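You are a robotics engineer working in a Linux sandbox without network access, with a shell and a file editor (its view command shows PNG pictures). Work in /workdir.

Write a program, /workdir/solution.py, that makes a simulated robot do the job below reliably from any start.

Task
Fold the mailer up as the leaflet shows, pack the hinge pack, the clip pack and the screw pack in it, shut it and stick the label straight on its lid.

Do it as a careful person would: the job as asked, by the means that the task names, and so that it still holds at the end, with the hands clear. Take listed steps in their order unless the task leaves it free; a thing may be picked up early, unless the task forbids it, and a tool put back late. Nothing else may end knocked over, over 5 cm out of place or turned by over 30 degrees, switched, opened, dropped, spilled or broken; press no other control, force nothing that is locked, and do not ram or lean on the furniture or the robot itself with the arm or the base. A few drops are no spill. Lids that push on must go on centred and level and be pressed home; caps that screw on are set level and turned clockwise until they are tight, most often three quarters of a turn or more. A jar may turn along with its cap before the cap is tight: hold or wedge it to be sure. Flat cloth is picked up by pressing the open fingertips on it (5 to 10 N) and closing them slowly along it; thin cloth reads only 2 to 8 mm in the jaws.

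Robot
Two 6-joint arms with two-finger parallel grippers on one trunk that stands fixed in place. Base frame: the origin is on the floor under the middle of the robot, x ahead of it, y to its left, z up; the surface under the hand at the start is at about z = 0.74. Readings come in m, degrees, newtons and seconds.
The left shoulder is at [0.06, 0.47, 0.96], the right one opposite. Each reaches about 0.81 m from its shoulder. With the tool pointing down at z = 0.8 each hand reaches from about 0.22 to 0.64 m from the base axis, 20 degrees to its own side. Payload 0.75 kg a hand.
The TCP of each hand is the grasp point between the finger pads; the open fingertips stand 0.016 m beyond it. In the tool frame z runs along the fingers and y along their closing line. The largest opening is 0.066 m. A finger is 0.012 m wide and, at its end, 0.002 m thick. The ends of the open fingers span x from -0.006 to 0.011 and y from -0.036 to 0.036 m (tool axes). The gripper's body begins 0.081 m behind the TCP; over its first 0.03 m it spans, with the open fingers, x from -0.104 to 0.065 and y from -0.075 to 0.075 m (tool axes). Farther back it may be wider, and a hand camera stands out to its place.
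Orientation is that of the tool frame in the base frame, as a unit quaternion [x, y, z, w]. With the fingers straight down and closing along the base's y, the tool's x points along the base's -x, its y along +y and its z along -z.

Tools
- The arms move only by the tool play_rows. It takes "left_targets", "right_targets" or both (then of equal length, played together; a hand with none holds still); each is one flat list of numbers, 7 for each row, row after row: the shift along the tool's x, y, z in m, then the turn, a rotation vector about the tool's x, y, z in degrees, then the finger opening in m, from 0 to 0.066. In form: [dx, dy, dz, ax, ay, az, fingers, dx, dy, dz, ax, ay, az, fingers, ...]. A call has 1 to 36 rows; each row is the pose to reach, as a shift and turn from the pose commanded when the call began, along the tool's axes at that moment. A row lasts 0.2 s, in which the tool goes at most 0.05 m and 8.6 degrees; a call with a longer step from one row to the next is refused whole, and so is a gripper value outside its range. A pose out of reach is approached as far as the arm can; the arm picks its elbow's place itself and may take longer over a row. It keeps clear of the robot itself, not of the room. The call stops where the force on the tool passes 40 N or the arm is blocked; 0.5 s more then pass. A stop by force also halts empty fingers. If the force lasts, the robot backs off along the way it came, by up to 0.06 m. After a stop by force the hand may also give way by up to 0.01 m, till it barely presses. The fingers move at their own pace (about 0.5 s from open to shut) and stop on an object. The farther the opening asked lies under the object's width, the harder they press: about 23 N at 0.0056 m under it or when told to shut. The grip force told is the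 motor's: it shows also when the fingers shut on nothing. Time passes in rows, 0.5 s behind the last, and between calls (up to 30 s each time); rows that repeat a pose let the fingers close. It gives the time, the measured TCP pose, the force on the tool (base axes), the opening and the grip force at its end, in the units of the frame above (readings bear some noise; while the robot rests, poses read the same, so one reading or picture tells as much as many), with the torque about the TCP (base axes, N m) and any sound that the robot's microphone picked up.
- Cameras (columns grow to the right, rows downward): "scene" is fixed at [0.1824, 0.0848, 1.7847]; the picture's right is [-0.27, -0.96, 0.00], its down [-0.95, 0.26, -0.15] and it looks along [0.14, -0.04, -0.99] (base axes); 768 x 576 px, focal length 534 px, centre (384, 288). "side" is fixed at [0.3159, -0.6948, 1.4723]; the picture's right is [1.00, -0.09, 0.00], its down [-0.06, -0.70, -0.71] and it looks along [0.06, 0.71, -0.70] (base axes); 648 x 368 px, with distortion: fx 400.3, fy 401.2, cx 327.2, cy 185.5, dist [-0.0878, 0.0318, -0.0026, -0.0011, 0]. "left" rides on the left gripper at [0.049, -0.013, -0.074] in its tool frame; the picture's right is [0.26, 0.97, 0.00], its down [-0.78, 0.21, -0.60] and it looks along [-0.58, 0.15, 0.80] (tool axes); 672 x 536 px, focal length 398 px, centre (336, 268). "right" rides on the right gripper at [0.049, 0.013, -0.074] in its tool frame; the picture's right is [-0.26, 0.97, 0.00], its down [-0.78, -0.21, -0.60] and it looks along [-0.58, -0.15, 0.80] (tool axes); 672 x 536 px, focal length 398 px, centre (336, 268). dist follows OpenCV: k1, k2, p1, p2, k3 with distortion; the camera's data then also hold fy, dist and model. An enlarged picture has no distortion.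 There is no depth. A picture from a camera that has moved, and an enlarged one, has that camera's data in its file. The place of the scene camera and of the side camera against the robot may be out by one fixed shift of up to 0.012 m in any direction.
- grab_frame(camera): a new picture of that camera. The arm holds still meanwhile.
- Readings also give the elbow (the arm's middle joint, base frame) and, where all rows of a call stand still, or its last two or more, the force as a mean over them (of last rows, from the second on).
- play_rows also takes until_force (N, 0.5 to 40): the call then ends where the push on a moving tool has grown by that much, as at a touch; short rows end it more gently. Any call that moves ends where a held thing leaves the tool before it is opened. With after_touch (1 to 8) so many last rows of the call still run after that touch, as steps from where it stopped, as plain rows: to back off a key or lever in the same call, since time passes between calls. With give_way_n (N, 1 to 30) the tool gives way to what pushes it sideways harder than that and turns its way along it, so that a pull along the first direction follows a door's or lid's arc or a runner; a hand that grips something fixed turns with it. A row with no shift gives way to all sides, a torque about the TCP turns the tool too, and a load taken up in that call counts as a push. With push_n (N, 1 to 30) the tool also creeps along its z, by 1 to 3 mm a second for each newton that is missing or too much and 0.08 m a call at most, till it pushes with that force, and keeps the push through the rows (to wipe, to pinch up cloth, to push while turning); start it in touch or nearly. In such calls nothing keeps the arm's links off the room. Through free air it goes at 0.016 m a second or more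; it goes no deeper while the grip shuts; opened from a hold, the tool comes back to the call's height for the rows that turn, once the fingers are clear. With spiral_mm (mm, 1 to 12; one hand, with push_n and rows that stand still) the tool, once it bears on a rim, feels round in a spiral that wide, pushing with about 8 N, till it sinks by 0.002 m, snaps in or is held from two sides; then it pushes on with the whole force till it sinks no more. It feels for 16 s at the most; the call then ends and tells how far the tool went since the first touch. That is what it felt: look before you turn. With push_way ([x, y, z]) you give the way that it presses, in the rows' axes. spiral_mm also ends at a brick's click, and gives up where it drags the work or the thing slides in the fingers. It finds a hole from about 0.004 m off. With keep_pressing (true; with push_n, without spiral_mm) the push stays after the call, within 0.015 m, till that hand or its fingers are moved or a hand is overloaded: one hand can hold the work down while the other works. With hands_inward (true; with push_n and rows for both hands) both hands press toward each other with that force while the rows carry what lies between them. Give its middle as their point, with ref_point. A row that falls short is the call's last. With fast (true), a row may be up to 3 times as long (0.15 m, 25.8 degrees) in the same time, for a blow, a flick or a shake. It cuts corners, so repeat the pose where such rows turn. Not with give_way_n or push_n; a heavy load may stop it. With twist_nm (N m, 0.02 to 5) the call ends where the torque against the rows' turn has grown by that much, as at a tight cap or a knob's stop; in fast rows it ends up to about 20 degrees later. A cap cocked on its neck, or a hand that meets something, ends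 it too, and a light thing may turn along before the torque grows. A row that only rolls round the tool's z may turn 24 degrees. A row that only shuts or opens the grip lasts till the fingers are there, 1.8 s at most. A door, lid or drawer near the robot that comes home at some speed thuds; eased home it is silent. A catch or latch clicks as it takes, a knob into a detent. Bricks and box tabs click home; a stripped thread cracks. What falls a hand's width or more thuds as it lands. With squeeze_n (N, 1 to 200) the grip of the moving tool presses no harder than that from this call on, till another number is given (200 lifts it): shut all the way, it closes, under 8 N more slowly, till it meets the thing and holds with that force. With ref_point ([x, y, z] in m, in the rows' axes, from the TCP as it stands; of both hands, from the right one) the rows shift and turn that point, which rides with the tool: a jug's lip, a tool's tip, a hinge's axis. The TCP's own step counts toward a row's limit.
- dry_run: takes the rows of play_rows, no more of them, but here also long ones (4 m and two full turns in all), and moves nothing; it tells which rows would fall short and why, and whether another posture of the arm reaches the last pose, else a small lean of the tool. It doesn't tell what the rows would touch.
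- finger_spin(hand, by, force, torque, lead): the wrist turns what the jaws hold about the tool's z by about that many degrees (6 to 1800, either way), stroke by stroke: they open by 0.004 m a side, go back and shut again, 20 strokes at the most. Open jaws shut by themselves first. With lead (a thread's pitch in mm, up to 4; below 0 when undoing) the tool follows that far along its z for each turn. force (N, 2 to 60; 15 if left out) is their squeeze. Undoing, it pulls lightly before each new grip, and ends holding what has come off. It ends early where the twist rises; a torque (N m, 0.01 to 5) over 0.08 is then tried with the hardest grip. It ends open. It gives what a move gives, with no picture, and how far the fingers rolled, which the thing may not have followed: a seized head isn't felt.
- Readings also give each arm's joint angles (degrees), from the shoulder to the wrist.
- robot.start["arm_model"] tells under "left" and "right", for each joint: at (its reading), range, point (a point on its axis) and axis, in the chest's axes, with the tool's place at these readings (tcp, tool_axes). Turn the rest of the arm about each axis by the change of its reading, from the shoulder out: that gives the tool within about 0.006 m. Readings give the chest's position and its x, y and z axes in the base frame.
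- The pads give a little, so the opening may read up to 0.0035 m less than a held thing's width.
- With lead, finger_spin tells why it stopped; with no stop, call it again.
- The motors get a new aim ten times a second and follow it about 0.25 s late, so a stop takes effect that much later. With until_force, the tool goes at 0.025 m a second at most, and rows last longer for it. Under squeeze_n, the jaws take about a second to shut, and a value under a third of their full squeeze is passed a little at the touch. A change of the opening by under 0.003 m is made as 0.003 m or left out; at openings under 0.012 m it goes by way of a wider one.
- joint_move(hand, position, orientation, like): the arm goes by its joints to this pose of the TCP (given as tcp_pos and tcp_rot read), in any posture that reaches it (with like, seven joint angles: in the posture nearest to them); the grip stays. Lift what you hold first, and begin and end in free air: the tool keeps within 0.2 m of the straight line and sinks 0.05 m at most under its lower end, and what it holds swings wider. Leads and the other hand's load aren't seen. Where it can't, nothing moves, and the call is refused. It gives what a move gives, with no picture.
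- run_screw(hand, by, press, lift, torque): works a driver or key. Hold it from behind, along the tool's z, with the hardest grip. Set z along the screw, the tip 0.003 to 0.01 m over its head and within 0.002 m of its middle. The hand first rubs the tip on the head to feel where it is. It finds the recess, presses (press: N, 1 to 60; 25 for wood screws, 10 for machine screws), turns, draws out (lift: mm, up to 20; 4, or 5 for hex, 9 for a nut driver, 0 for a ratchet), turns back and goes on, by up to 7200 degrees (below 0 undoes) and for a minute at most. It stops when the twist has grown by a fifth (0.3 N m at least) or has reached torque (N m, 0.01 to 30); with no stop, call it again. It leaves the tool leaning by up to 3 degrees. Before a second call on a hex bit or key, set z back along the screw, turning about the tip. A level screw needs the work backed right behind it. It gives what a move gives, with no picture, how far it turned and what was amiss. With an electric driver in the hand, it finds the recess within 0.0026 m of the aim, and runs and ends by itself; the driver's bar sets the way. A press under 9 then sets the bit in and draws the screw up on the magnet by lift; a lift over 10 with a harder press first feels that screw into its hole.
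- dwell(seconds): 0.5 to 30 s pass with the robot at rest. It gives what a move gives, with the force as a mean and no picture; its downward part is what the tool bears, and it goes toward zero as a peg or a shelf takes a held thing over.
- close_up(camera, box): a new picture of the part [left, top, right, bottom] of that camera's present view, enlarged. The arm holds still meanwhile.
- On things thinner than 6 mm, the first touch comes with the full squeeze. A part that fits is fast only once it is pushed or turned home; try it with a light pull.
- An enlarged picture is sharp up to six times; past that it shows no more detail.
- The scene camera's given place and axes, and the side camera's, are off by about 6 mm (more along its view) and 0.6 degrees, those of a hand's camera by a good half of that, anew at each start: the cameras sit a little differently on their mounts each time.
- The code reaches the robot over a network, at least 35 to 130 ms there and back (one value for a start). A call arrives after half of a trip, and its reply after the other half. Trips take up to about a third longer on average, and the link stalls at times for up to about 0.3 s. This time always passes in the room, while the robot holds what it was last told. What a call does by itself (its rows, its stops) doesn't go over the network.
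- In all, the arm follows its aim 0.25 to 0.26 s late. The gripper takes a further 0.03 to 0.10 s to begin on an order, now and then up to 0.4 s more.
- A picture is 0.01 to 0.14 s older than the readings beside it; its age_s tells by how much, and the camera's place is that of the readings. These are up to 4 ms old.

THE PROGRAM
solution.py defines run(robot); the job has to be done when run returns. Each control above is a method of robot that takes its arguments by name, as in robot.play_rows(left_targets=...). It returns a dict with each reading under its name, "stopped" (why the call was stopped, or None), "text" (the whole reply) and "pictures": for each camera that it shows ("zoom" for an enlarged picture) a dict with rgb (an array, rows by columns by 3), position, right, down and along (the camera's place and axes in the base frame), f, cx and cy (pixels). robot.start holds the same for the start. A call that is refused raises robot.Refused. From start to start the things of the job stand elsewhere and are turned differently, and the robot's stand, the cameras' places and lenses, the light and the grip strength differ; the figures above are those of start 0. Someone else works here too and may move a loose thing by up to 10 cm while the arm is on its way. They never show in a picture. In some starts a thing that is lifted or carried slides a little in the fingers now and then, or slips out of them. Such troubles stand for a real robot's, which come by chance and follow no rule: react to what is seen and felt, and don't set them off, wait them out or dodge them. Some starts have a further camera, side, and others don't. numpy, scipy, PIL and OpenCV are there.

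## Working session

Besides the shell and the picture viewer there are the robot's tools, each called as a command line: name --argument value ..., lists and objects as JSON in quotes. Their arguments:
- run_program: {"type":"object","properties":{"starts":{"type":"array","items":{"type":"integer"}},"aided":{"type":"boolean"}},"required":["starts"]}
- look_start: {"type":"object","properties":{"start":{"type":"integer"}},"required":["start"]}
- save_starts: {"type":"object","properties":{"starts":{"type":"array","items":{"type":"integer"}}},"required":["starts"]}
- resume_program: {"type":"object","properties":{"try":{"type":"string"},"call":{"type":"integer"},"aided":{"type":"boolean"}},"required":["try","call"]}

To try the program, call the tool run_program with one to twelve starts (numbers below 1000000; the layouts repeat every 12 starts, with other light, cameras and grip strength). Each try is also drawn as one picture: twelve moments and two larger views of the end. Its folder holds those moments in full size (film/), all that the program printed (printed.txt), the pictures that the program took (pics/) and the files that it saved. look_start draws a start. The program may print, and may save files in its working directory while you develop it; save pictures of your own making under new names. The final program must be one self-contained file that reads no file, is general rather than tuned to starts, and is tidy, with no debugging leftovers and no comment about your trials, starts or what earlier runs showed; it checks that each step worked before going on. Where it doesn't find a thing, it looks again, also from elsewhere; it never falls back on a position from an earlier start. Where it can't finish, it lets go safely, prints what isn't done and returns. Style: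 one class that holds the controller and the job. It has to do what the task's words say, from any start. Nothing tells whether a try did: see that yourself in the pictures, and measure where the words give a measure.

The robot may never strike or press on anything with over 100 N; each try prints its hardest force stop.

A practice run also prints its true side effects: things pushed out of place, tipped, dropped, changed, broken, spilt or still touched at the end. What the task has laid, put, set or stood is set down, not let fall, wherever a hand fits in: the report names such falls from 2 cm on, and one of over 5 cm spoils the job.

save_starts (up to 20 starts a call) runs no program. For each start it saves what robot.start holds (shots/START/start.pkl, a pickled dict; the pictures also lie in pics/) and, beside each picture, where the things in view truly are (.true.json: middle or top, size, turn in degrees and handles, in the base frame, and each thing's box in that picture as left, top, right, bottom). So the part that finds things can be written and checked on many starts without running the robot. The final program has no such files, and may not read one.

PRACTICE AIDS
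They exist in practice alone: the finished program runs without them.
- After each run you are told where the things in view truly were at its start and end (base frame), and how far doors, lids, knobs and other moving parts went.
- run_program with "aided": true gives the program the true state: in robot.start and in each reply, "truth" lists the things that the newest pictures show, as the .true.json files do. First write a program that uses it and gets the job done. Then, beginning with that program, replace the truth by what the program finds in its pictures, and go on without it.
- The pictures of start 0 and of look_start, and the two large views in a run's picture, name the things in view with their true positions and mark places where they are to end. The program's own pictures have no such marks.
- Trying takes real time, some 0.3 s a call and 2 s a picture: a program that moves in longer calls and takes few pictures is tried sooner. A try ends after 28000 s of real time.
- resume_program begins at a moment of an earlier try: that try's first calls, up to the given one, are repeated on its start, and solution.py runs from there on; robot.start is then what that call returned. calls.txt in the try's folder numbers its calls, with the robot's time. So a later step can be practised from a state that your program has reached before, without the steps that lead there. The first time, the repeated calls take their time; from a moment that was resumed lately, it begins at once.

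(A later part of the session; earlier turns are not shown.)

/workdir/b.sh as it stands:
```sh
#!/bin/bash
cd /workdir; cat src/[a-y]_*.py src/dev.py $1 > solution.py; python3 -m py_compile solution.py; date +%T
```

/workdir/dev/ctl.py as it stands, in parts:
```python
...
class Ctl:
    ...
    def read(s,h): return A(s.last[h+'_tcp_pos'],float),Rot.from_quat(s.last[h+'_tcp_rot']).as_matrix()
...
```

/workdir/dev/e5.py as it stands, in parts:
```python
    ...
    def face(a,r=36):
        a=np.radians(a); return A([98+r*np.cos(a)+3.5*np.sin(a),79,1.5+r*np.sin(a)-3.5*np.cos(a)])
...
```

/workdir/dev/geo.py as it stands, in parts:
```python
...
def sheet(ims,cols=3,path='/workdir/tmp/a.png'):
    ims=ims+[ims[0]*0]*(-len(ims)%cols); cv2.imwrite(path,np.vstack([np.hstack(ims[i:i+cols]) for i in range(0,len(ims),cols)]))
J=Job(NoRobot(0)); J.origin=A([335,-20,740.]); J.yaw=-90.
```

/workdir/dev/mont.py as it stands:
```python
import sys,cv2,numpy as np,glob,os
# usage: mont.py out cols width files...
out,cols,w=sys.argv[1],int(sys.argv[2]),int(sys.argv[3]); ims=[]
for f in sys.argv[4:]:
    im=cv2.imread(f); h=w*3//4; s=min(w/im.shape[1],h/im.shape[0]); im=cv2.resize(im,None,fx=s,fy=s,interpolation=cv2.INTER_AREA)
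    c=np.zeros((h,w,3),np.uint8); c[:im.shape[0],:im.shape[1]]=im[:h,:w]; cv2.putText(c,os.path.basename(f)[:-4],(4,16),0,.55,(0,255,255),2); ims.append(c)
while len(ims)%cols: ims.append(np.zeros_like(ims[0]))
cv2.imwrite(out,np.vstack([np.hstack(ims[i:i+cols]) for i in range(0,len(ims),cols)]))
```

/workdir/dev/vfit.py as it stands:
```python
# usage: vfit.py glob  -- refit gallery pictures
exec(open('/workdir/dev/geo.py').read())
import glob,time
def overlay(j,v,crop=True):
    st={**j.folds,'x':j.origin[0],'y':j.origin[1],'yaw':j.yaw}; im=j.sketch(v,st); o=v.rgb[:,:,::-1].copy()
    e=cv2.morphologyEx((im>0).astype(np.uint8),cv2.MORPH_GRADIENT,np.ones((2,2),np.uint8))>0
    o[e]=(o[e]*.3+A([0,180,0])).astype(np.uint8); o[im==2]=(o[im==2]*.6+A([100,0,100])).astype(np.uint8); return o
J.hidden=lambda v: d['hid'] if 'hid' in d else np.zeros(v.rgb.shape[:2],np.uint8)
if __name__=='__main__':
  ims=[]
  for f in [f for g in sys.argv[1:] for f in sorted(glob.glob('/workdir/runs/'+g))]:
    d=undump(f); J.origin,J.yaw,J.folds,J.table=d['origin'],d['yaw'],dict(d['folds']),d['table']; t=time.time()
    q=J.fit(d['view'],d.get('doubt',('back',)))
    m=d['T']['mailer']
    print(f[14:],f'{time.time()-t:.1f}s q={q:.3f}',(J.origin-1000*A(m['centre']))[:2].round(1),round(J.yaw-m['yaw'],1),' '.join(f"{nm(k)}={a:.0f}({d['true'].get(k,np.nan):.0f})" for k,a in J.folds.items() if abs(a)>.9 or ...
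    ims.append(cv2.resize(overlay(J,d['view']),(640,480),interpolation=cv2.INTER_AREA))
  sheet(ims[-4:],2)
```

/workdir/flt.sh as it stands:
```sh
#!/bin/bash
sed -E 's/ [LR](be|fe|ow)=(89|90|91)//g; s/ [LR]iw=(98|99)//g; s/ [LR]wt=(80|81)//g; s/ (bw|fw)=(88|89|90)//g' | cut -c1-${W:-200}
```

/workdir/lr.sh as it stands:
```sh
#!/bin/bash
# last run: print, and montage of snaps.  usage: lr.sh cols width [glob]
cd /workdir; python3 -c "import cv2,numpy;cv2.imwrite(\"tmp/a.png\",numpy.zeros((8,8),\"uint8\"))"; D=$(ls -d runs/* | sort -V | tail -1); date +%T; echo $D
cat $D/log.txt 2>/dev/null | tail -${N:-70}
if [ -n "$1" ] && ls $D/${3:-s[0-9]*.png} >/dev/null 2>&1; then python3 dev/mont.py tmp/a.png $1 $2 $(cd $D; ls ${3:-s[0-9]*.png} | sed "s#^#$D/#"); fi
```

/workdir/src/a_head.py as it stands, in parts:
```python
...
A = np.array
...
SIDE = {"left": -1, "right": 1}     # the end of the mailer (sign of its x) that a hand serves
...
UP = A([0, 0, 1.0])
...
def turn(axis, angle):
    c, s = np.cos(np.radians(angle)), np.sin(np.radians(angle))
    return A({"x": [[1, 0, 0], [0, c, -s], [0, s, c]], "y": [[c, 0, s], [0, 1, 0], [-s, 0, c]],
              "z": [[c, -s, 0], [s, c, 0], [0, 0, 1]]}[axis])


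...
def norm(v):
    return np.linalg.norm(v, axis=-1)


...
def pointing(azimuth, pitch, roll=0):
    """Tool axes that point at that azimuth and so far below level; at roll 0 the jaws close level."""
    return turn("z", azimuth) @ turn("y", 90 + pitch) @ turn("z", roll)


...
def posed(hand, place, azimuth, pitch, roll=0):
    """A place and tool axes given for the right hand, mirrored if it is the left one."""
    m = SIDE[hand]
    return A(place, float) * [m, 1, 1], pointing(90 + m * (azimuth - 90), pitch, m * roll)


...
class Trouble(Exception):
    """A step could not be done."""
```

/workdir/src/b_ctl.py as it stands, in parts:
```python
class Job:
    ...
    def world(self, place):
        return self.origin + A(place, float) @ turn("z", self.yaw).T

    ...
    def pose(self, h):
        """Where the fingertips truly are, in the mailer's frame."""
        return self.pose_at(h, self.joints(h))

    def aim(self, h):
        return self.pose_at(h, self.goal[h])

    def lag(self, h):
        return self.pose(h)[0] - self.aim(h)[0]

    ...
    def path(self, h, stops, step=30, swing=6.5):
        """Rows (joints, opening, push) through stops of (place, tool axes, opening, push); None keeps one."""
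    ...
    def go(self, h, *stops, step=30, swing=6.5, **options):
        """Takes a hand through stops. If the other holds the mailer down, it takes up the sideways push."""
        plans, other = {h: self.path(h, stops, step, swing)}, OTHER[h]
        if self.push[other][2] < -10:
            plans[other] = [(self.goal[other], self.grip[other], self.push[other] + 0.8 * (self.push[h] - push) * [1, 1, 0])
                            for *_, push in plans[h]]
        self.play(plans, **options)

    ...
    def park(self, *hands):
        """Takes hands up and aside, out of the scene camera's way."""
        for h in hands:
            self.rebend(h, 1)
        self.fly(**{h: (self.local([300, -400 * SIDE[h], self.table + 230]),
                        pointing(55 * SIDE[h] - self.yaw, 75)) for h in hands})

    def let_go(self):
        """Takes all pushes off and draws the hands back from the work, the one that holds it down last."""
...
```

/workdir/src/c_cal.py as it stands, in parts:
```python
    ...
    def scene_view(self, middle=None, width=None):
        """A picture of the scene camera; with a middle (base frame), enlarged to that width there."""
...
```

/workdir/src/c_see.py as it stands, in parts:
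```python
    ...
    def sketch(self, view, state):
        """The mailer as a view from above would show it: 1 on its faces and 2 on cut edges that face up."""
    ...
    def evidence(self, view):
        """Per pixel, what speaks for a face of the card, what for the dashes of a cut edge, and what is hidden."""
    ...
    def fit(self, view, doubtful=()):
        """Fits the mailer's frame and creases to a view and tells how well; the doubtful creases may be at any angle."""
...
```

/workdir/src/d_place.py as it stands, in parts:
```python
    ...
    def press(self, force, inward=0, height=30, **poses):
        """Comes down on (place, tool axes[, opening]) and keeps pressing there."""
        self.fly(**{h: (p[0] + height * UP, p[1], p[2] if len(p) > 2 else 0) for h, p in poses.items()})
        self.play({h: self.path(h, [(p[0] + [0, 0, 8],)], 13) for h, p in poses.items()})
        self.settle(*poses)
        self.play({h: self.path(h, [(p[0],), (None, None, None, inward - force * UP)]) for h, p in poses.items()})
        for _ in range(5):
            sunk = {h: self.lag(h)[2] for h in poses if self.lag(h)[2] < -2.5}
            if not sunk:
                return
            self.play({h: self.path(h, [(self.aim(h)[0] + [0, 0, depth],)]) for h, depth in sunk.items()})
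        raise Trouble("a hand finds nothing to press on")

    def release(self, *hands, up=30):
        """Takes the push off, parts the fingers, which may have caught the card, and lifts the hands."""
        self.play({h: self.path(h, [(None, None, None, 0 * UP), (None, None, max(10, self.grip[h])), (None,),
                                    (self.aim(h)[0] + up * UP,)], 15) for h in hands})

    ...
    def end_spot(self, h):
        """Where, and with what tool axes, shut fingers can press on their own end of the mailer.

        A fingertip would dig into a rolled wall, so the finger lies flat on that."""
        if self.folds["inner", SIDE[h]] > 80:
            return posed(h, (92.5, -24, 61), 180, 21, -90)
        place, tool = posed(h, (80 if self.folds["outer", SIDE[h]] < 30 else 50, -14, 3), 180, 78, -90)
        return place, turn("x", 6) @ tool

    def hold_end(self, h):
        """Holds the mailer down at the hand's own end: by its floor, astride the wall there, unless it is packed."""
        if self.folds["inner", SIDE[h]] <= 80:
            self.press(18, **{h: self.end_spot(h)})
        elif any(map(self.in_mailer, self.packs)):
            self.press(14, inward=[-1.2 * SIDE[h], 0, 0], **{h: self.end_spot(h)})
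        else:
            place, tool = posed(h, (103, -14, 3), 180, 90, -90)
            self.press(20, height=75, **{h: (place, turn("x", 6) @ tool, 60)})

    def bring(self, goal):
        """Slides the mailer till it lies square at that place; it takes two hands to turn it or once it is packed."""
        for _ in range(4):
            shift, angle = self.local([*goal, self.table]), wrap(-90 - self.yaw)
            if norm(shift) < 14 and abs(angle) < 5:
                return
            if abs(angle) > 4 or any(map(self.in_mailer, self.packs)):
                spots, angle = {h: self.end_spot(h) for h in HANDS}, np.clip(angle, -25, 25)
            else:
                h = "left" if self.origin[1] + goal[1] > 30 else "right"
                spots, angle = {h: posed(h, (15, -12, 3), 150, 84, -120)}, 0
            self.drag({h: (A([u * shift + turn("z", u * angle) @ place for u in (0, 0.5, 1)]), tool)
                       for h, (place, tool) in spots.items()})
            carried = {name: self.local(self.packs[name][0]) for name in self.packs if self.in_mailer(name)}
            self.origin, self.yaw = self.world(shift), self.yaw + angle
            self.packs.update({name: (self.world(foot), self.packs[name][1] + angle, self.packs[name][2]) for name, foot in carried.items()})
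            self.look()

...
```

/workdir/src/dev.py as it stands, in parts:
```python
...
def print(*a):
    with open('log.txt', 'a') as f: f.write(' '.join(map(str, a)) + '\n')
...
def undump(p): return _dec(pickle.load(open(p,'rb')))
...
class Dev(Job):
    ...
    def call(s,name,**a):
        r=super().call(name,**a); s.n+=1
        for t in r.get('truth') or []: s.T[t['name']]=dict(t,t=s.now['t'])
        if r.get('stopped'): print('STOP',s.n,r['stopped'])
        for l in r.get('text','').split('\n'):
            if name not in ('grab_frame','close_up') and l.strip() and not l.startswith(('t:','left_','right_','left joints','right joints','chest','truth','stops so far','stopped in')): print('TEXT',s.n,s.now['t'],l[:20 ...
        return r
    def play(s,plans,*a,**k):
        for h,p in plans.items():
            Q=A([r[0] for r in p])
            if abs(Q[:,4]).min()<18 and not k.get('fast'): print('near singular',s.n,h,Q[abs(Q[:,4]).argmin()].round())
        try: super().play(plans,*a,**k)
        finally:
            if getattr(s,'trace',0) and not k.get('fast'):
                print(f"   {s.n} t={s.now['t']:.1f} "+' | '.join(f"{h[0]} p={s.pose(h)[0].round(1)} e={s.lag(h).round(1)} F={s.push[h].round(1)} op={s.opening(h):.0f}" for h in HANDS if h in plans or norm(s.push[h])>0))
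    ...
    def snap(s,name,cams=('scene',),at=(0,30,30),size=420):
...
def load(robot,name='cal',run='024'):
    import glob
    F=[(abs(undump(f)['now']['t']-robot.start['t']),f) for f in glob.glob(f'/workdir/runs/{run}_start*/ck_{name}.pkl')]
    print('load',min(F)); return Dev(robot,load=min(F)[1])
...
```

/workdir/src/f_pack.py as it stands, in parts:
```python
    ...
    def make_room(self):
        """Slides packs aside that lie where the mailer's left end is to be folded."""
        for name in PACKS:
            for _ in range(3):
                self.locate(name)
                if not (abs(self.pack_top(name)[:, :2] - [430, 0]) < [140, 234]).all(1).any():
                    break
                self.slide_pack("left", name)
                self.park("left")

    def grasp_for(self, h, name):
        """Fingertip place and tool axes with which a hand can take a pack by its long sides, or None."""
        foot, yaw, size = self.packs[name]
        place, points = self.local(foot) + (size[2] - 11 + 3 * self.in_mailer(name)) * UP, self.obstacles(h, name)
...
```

resume_program --try "076_start4" --call 656 --aided true

```text
start 4: the program ran to its end; ended at 1014 s after 25 calls; force stops 1, the hardest at 56 N; side effects: none; picture: runs/086_start4/film.png
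truly, at the start (base frame, m): mailer middle [0.445, 0.052, 0.741], turned 132.0 degrees; hinge pack middle [0.326, 0.297, 0.748], turned 48.0 degrees; mailer inside top [0.442, 0.049, 0.743], turned 132.0 degrees; clip pack middle [0.466, 0.257, 0.748], turned -32.0 degrees; screw pack middle [0.52, 0.369, 0.748], turned -151.0 degrees; label middle [0.499, -0.4, 0.815], turned -89.0 degrees; mailer right inner wall middle [0.32, 0.191, 0.741], turned to 0.0 degrees (shut 90.0, open 0.0); mailer right wall top middle [0.34, 0.169, 0.741], turned to 0.0 degrees (shut 90.0, open 0.0); mailer lid middle [0.324, -0.056, 0.741], turned to -0.0 degrees (shut 90.0, open 0.0); mailer right outer wall middle [0.361, 0.146, 0.741], turned to -0.0 degrees (shut 90.0, open 0.0); mailer back wall middle [0.384, -0.002, 0.741], turned to -0.0 degrees (shut 90.0, open 0.0); mailer right front ear middle [0.425, 0.194, 0.741], turned to -0.0 degrees (shut 90.0, open 0.0); mailer left lid wing middle [0.395, -0.136, 0.741], turned to 0.0 degrees (shut 90.0, open 0.0); mailer tuck flap middle [0.268, -0.107, 0.741], turned to -0.0 degrees (shut 90.0, open 0.0); mailer left back ear middle [0.464, -0.09, 0.741], turned to 0.0 degrees (shut 90.0, open 0.0); mailer right lid wing middle [0.252, 0.023, 0.741], turned to 0.0 degrees (shut 90.0, open 0.0)
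truly, at the end (base frame, m): mailer middle [0.382, 0.05, 0.741], turned -90.0 degrees; label middle [0.499, -0.4, 0.815], turned -89.0 degrees; mailer right outer wall middle [0.382, -0.049, 0.769], turned to 89.5 degrees (shut 90.0, open 0.0); mailer right inner wall middle [0.382, -0.042, 0.77], turned to 92.9 degrees (shut 90.0, open 0.0); mailer right lid wing middle [0.383, -0.038, 0.774], turned to 89.2 degrees (shut 90.0, open 0.0); mailer right wall top middle [0.382, -0.046, 0.797], turned to 86.3 degrees (shut 90.0, open 0.0); mailer tuck flap middle [0.331, 0.05, 0.768], turned to 88.1 degrees (shut 90.0, open 0.0); mailer front wall middle [0.328, 0.05, 0.769], turned to 89.3 degrees (shut 90.0, open 0.0); mailer lid middle [0.383, 0.05, 0.794], turned to 91.4 degrees (shut 90.0, open 0.0); mailer back wall middle [0.436, 0.05, 0.769], turned to 91.0 degrees (shut 90.0, open 0.0); mailer left lid wing middle [0.383, 0.137, 0.774], turned to 88.9 degrees (shut 90.0, open 0.0); mailer left inner wall middle [0.383, 0.141, 0.771], turned to 98.4 degrees (shut 90.0, open 0.0); mailer left wall top middle [0.383, 0.145, 0.797], turned to 80.8 degrees (shut 90.0, open 0.0); mailer left outer wall middle [0.383, 0.148, 0.769], turned to 89.6 degrees (shut 90.0, open 0.0); sample mailer leaflet middle [0.725, -0.014, 0.873], turned -89.0 degrees; label feeder middle [0.539, -0.399, 0.777], turned -89.0 degrees
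truly, parts that move: mailer right inner wall turns from 90 (shut) to 0 (open) degrees: 0 at the start, 0 to 92.9 on the way, 92.9 at the end; mailer right wall top turns from 90 (shut) to 0 (open) degrees: 0 at the start, 0 to 86.3 on the way, 86.3 at the end; mailer lid turns from 90 (shut) to 0 (open) degrees: -0 at the start, -0 to 91.4 on the way, 91.4 at the end; mailer right outer wall turns from 90 (shut) to 0 (open) degrees: -0 at the start, -0 to 90.4 on the way, 89.5 at the end; mailer back wall turns from 90 (shut) to 0 (open) degrees: -0 at the start, -0 to 91.1 on the way, 91 at the end; mailer right front ear turns from 90 (shut) to 0 (open) degrees: -0 at the start, -0 to -0 on the way, -0 at the end; mailer left lid wing turns from 90 (shut) to 0 (open) degrees: 0 at the start, 0 to 88.9 on the way, 88.9 at the end; mailer tuck flap turns from 90 (shut) to 0 (open) degrees: -0 at the start, -0 to 88.1 on the way, 88.1 at the end
```

```bash
cd /workdir && N=90 ./lr.sh | ./flt.sh | sed -E 's/ [LR]lidwing=[0-9]+//g'
```

```text
11:28:50
runs/086_start4
load (0.7000000000000455, '/workdir/runs/076_start4/ck_shut.pkl')
  ## held box [-5.  3.  1.] 1 tilt 0 (old) bw=91 lid=91 Riw=93 Rwt=86 tuckflap=88
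>>> 0 41 0 14 [ 95.9 -23.7  57.1] lifted 0.0
    then 0.0
STOP 681 stopped in row 1 (right hand): the force on the tool passed its limit at 56 N (the readings are from after the stop); the commanded pose is now the measured one
Traceback (most recent call last):
  File "solution.py", line 1804, in run
    try: main(robot)
  File "solution.py", line 1850, in main
    j.press(F,inward=[-.08*F,0,0],right=(*posed(h,(x,-22,58.5+(4 if roll==0 else 1.5)*np.cos(np.radians(pitch))),180,pitch,roll),op))
  File "solution.py", line 966, in press
    self.play({h: self.path(h, [(self.aim(h)[0] + [0, 0, depth],)]) for h, depth in sunk.items()})
  File "solution.py", line 1777, in play
    try: super().play(plans,*a,**k)
  File "solution.py", line 549, in play
    raise Trouble(reply["stopped"] or "a hand fell short of its way")
<run_path>.Trouble: stopped in row 1 (right hand): the force on the tool passed its limit at 56 N (the readings are from after the stop); the commanded pose is 
```

```bash
cd /workdir && python3 - <<'E'
s=open('src/d_place.py').read()
a=s.index('        for _ in range(5):\n            sunk'); b=s.index('    def release')
s=s[:a]+'''        for _ in range(3):
            sunk = {h: self.lag(h)[2] for h in poses if self.lag(h)[2] < -2.5}
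            if not sunk:
                return
            if any(self.pose(h)[0][2] < poses[h][0][2] - 12 for h in sunk):
                break
            self.play({h: self.path(h, [(self.aim(h)[0] + [0, 0, depth],)]) for h, depth in sunk.items()})
        raise Trouble("a hand finds nothing to press on")

'''+s[b:]
open('src/d_place.py','w').write(s)
E
cat > dev/e37.py <<'E'
def main(robot):
    j=load(robot,'shut','076'); j.locked={-1,1}; j.packs={'hinge pack':(j.world([46,6,0]),0,A([70,42,17]))}
    def lifted():
        j.call('grab_frame',camera='scene'); j.call('grab_frame',camera='side'); return [round(t['centre'][2]*1000-794) for t in [j.T['mailer lid']] if t['t']>j.now['t']-1][0]
    for roll,pitch,op,F,x in ((0,41,44,14,92),(0,41,44,22,92),(0,58,44,22,93),(-90,41,0,8,93),(-90,41,0,11,93),(-90,60,0,14,93.5),(-90,78,0,18,94.5),(0,41,0,22,92),(-90,41,0,16,93)):
      h='right'
      try:
        j.press(F,inward=[-.08*F,0,0],right=(*posed(h,(x,-22,57.5+(4 if roll==0 else 1.5)*np.cos(np.radians(pitch))),180,pitch,roll),op))
        j.call('dwell',seconds=8); p=j.pose(h)[0]; j.snap('held',cams=('side',),at=p,size=90)
        j.release(h,up=18); z=lifted(); print('>>>',roll,pitch,op,F,p.round(1),'lifted',z)
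        if z>1.5:
            j.go(h,(j.aim(h)[0]-16*UP,)); j.press(14,left=(A([20,0,57.]),pointing(20,65)))
            for k in range(6):
                j.go(h,(j.aim(h)[0]+[5,0,1.5],),(None,)); print('   pull',j.lag(h).round(1))
            j.release('left',up=60); j.park('left'); j.ang('pulled')
        j.go(h,(j.aim(h)[0]+[10,0,15],)); print('    then',lifted())
      except Trouble as t: print(t); j.let_go()
      j.park(h); q=Job.fit(j,j.scene_view(j.world([0,0,30]),420)); print(round(q,2),j.origin.round(1),round(j.yaw,1))
E
./b.sh dev/e37.py
```

```text
11:29:09
```

resume_program --try "076_start4" --call 656 --aided true

```text
start 4: the program ran to its end; ended at 1212 s after 159 calls; force stops 0; side effects: pk mailer right roll is still touched; picture: runs/087_start4/film.png
truly, at the start (base frame, m): mailer middle [0.445, 0.052, 0.741], turned 132.0 degrees; hinge pack middle [0.326, 0.297, 0.748], turned 48.0 degrees; mailer inside top [0.442, 0.049, 0.743], turned 132.0 degrees; clip pack middle [0.466, 0.257, 0.748], turned -32.0 degrees; screw pack middle [0.52, 0.369, 0.748], turned -151.0 degrees; label middle [0.499, -0.4, 0.815], turned -89.0 degrees; mailer right inner wall middle [0.32, 0.191, 0.741], turned to 0.0 degrees (shut 90.0, open 0.0); mailer right wall top middle [0.34, 0.169, 0.741], turned to 0.0 degrees (shut 90.0, open 0.0); mailer lid middle [0.324, -0.056, 0.741], turned to -0.0 degrees (shut 90.0, open 0.0); mailer right outer wall middle [0.361, 0.146, 0.741], turned to -0.0 degrees (shut 90.0, open 0.0); mailer back wall middle [0.384, -0.002, 0.741], turned to -0.0 degrees (shut 90.0, open 0.0); mailer right front ear middle [0.425, 0.194, 0.741], turned to -0.0 degrees (shut 90.0, open 0.0);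 mailer left lid wing middle [0.395, -0.136, 0.741], turned to 0.0 degrees (shut 90.0, open 0.0); mailer tuck flap middle [0.268, -0.107, 0.741], turned to -0.0 degrees (shut 90.0, open 0.0); mailer left back ear middle [0.464, -0.09, 0.741], turned to 0.0 degrees (shut 90.0, open 0.0); mailer right lid wing middle [0.252, 0.023, 0.741], turned to 0.0 degrees (shut 90.0, open 0.0)
truly, at the end (base frame, m): mailer middle [0.29, -0.388, 0.855], turned 170.0 degrees; mailer inside top [0.289, -0.392, 0.855], turned 170.0 degrees; label middle [0.499, -0.4, 0.815], turned -89.0 degrees; mailer right wall top middle [0.284, -0.414, 0.962], turned to 90.0 degrees (shut 90.0, open 0.0); mailer right lid wing middle [0.272, -0.401, 0.945], turned to 89.2 degrees (shut 90.0, open 0.0); mailer right outer wall middle [0.264, -0.397, 0.953], turned to 89.4 degrees (shut 90.0, open 0.0); mailer right inner wall middle [0.267, -0.397, 0.947], turned to 89.3 degrees (shut 90.0, open 0.0); mailer lid middle [0.326, -0.421, 0.876], turned to 91.4 degrees (shut 90.0, open 0.0); mailer front wall middle [0.34, -0.362, 0.878], turned to 89.3 degrees (shut 90.0, open 0.0); mailer back wall middle [0.278, -0.447, 0.854], turned to 91.0 degrees (shut 90.0, open 0.0); mailer left wall top middle [0.371, -0.43, 0.793], turned to 81.1 degrees (shut 90.0, open 0.0); mailer left inner wall middle [0.352, -0.413, 0.786], turned to 98.8 degrees (shut 90.0, open 0.0); mailer left outer wall middle [0.354, -0.413, 0.779], turned to 89.6 degrees (shut 90.0, open 0.0); label feeder middle [0.539, -0.399, 0.777], turned -89.0 degrees
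truly, parts that move: mailer right inner wall turns from 90 (shut) to 0 (open) degrees: 0 at the start, 0 to 92.9 on the way, 89.3 at the end; mailer right wall top turns from 90 (shut) to 0 (open) degrees: 0 at the start, 0 to 94.9 on the way, 90 at the end; mailer lid turns from 90 (shut) to 0 (open) degrees: -0 at the start, -0 to 91.5 on the way, 91.4 at the end; mailer right outer wall turns from 90 (shut) to 0 (open) degrees: -0 at the start, -0 to 90.3 on the way, 89.4 at the end; mailer back wall turns from 90 (shut) to 0 (open) degrees: -0 at the start, -0 to 91.2 on the way, 91 at the end; mailer right front ear turns from 90 (shut) to 0 (open) degrees: -0 at the start, -0 to 89.8 on the way, 89.5 at the end; mailer left lid wing turns from 90 (shut) to 0 (open) degrees: 0 at the start, 0 to 88.9 on the way, 88 at the end; mailer tuck flap turns from 90 (shut) to 0 (open) degrees: -0 at the start, -0 to 88.9 on the way, 88.1 at the end
```

```bash
cd /workdir && N=90 ./lr.sh 3 480 | ./flt.sh | sed -E 's/ [LR]lidwing=[0-9]+//g'
```

```text
11:35:32
runs/087_start4
load (0.7000000000000455, '/workdir/runs/076_start4/ck_shut.pkl')
  ## held box [-5.  3.  1.] 1 tilt 0 (old) bw=91 lid=91 Riw=93 Rwt=86 tuckflap=88
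>>> 0 41 44 14 [ 89.8 -22.4  62.4] lifted 0
    then 0
0.98 [378.8  42.2 739.9] -90.9
  ## held box [-5.  2.  2.] 1 tilt 0  bw=91 lid=91 Riw=93 Rwt=86 tuckflap=88
>>> 0 41 44 22 [ 93.3 -23.2  60.3] lifted 0
    then 0
0.98 [379.8  44.5 739.9] -91.0
  ## held box [-4.  1.  4.] 1 tilt 1  bw=91 lid=91 Riw=93 Rwt=86 tuckflap=88
>>> 0 58 44 22 [ 97.4 -22.4  57.5] lifted 0
    then 0
0.97 [378.6  44.2 739.9] -90.5
  ## held box [-5.  2.  1.] 0 tilt 0  bw=91 lid=91 Riw=93 Rwt=86 tuckflap=88
>>> -90 41 0 8 [ 94.6 -21.7  56.9] lifted 1
    then 1
0.98 [378.7  44.2 739.9] -90.4
  ## held box [-5.  2.  1.] 0 tilt 0  bw=91 lid=91 Riw=93 Rwt=86 tuckflap=88
>>> -90 41 0 11 [ 93.7 -22.   56.6] lifted 1
    then 1
0.98 [378.7  44.  739.9] -90.4
  ## held box [-5.  2.  1.] 0 tilt 0  bw=91 lid=91 Riw=93 Rwt=87 tuckflap=88
>>> -90 60 0 14 [ 94.3 -21.3  56.5] lifted 1
    then 1
0.98 [378.1  42.6 739.9] -90.3
  ## held box [-4.  2.  1.] 0 tilt 0  bw=91 lid=91 Riw=92 Rwt=87 tuckflap=89
>>> -90 78 0 18 [ 94.  -23.5  56.4] lifted 1
    then 1
0.98 [376.7  40.4 739.9] -90.0
  ## held box [-5.  2.  1.] 1 tilt 0  bw=91 lid=91 Riw=92 Rwt=87 tuckflap=89
>>> 0 41 0 22 [ 91.  -25.3  61.3] lifted 1
    then 1
0.99 [376.2  40.3 739.9] -90.1
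  ## held box [-5.  2.  1.] 1 tilt 0  bw=91 lid=91 Riw=86 Rwt=95 tuckflap=89
>>> -90 41 0 16 [ 93.6 -22.2  55.4] lifted 7
   pull [-3.9 -0.7  1.1]
   pull [-6.  -3.9 -0.7]
   pull [-7.  -7.8 -1.9]
   pull [ -9.8 -10.1  -3.4]
   pull [-10.9 -13.   -4.7]
   pull [-11.2 -14.7  -5.9]
  ## pulled box [-5.  2.  1.] 1 tilt 0 (old) bw=91 lid=92 Riw=85 Rwt=95 tuckflap=88
    then 10
Traceback (most recent call last):
  File "solution.py", line 1806, in run
    try: main(robot)
  File "solution.py", line 1862, in main
    j.park(h); q=Job.fit(j,j.scene_view(j.world([0,0,30]),420)); print(round(q,2),j.origin.round(1),round(j.yaw,1))
  File "solution.py", line 883, in fit
    evidence = face, dashes, hidden = self.evidence(view)
  File "solution.py", line 845, in evidence
    raise Trouble("the mailer is not to be seen")
<run_path>.Trouble: the mailer is not to be seen
```

View /workdir/tmp/a.png

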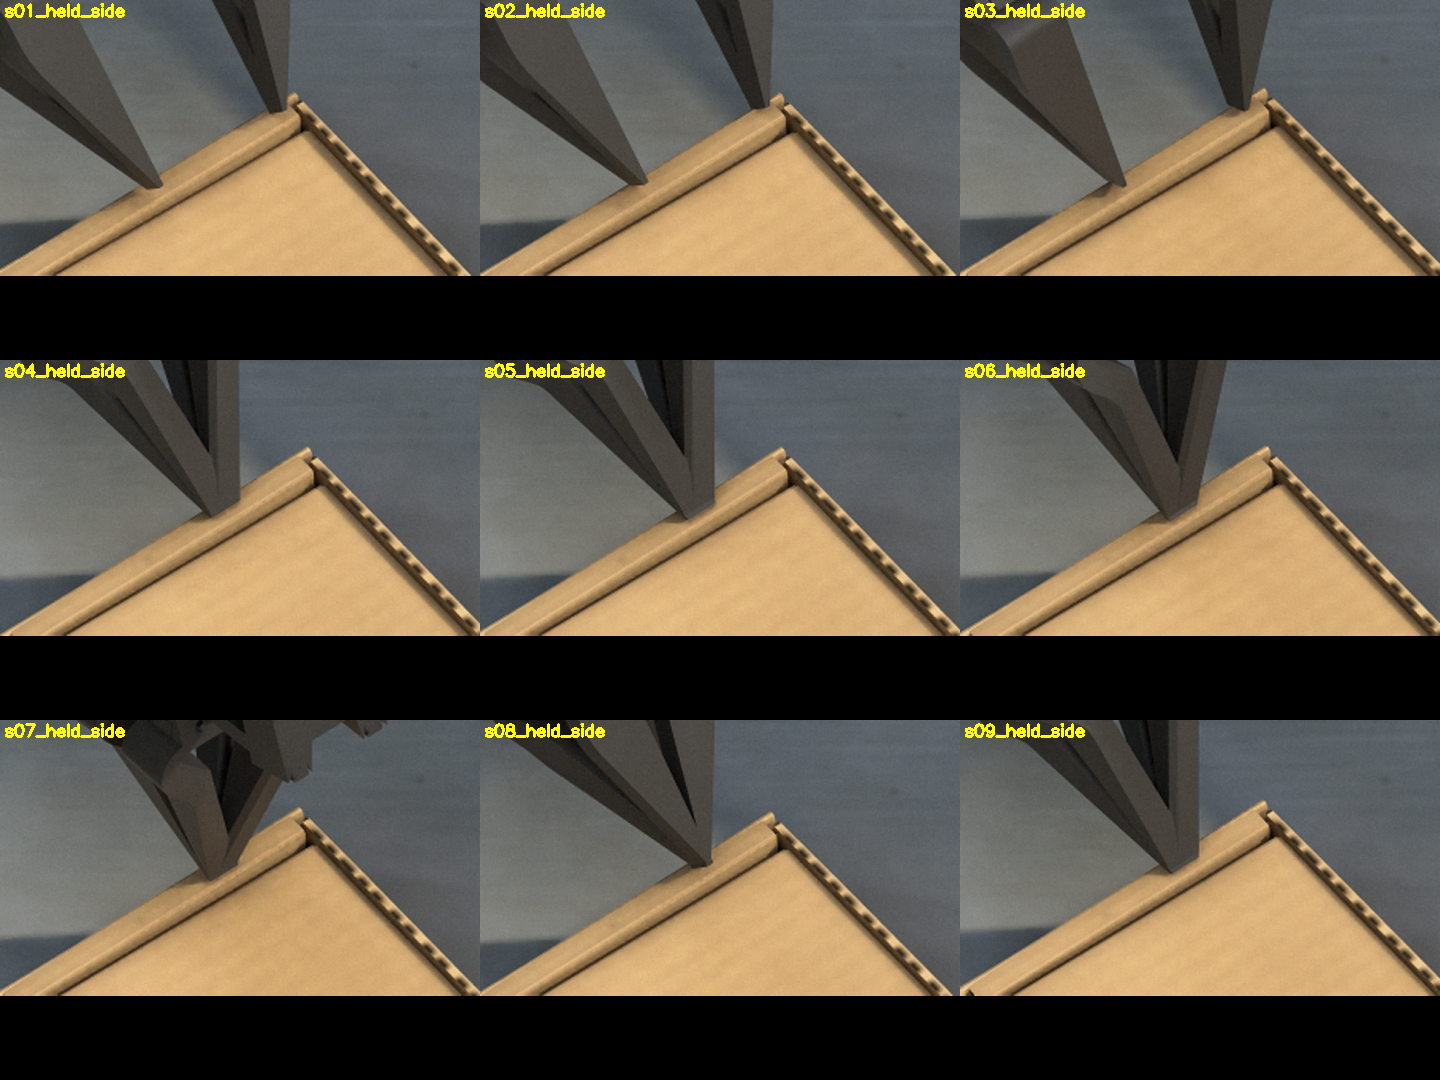

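```bash
cd /workdir && python3 - <<'E'
def sub(p,a,b,n=1):
    s=open(p).read(); assert a in s,(p,a); open(p,'w').write(s.replace(a,b,n))
sub('src/d_place.py','''        A fingertip would dig into a rolled wall, so the finger lies flat on that."""''','''        On a rolled wall the fingers stand side by side: one under the other would dig into its top."""''')
sub('src/d_place.py','posed(h, (92.5, -24, 61), 180, 21, -90)','posed(h, (93, -14, 61), 180, 28)')
sub('src/d_place.py','self.press(14, inward=[-1.2 * SIDE[h], 0, 0], **{h: self.end_spot(h)})','self.press(16, inward=[-1.3 * SIDE[h], 0, 0], **{h: (*self.end_spot(h), 36)})')
sub('src/d_place.py','''for u in (0, 0.5, 1)]), tool)
                       for h, (place, tool) in spots.items()})''','''for u in (0, 0.5, 1)]),
                           turn("z", angle) @ tool) for h, (place, tool) in spots.items()})''')
E
cat > tmp/t_lid.py <<'E'
exec(open('/workdir/dev/vfit.py').read().split("if __name__")[0])
ims=[]
for f in ['084_start4/g05_lid.pkl','084_start4/g01_lid.pkl']:
    d=undump('/workdir/runs/'+f); J.origin,J.yaw,J.folds,J.table=d['origin'],d['yaw'],dict(d['folds']),d['table']
    v=d['view']; face,dashes,hidden=J.evidence(v); cut=(np.maximum(face,0)+np.minimum(dashes,2.5)-.8); area=(norm(J.origin-v.place)/v.f)**2
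    q=J.fit(v,('lid',)); print(f,round(q,2),round(J.folds['lid']),round(J.folds['tuck']),d['true'].get('lid'),d['true'].get('tuck'))
    st={"x": J.origin[0], "y": J.origin[1], "yaw": J.yaw, **J.folds}
    print('   ',[(l,t,round(area*(lambda im:face[im==1].sum()+cut[im==2].sum())(J.sketch(v,{**st,'lid':l,'tuck':t})))) for l,t in ((90,88),(82,88),(74,88),(66,88),(60,60),(52,60),(47,66),(30,66),(10,66),(0,66))])
    ims+=[overlay(J,v),cv2.cvtColor(((face+.5)*255).astype(np.uint8),cv2.COLOR_GRAY2BGR)]
sheet(ims,2)
E
python3 tmp/t_lid.py
```

```text
084_start4/g05_lid.pkl 0.46 63 90 91.4 88.1
    [(90, 88, 11805), (82, 88, 11497), (74, 88, 10610), (66, 88, 9913), (60, 60, 8229), (52, 60, 8221), (47, 66, 8436), (30, 66, 8799), (10, 66, 7428), (0, 66, 5734)]
084_start4/g01_lid.pkl 0.85 -3 67 -1.4 65.7
    [(90, 88, 3170), (82, 88, 2899), (74, 88, 1968), (66, 88, 1302), (60, 60, -352), (52, 60, -265), (47, 66, 47), (30, 66, 1072), (10, 66, 5722), (0, 66, 7915)]
```

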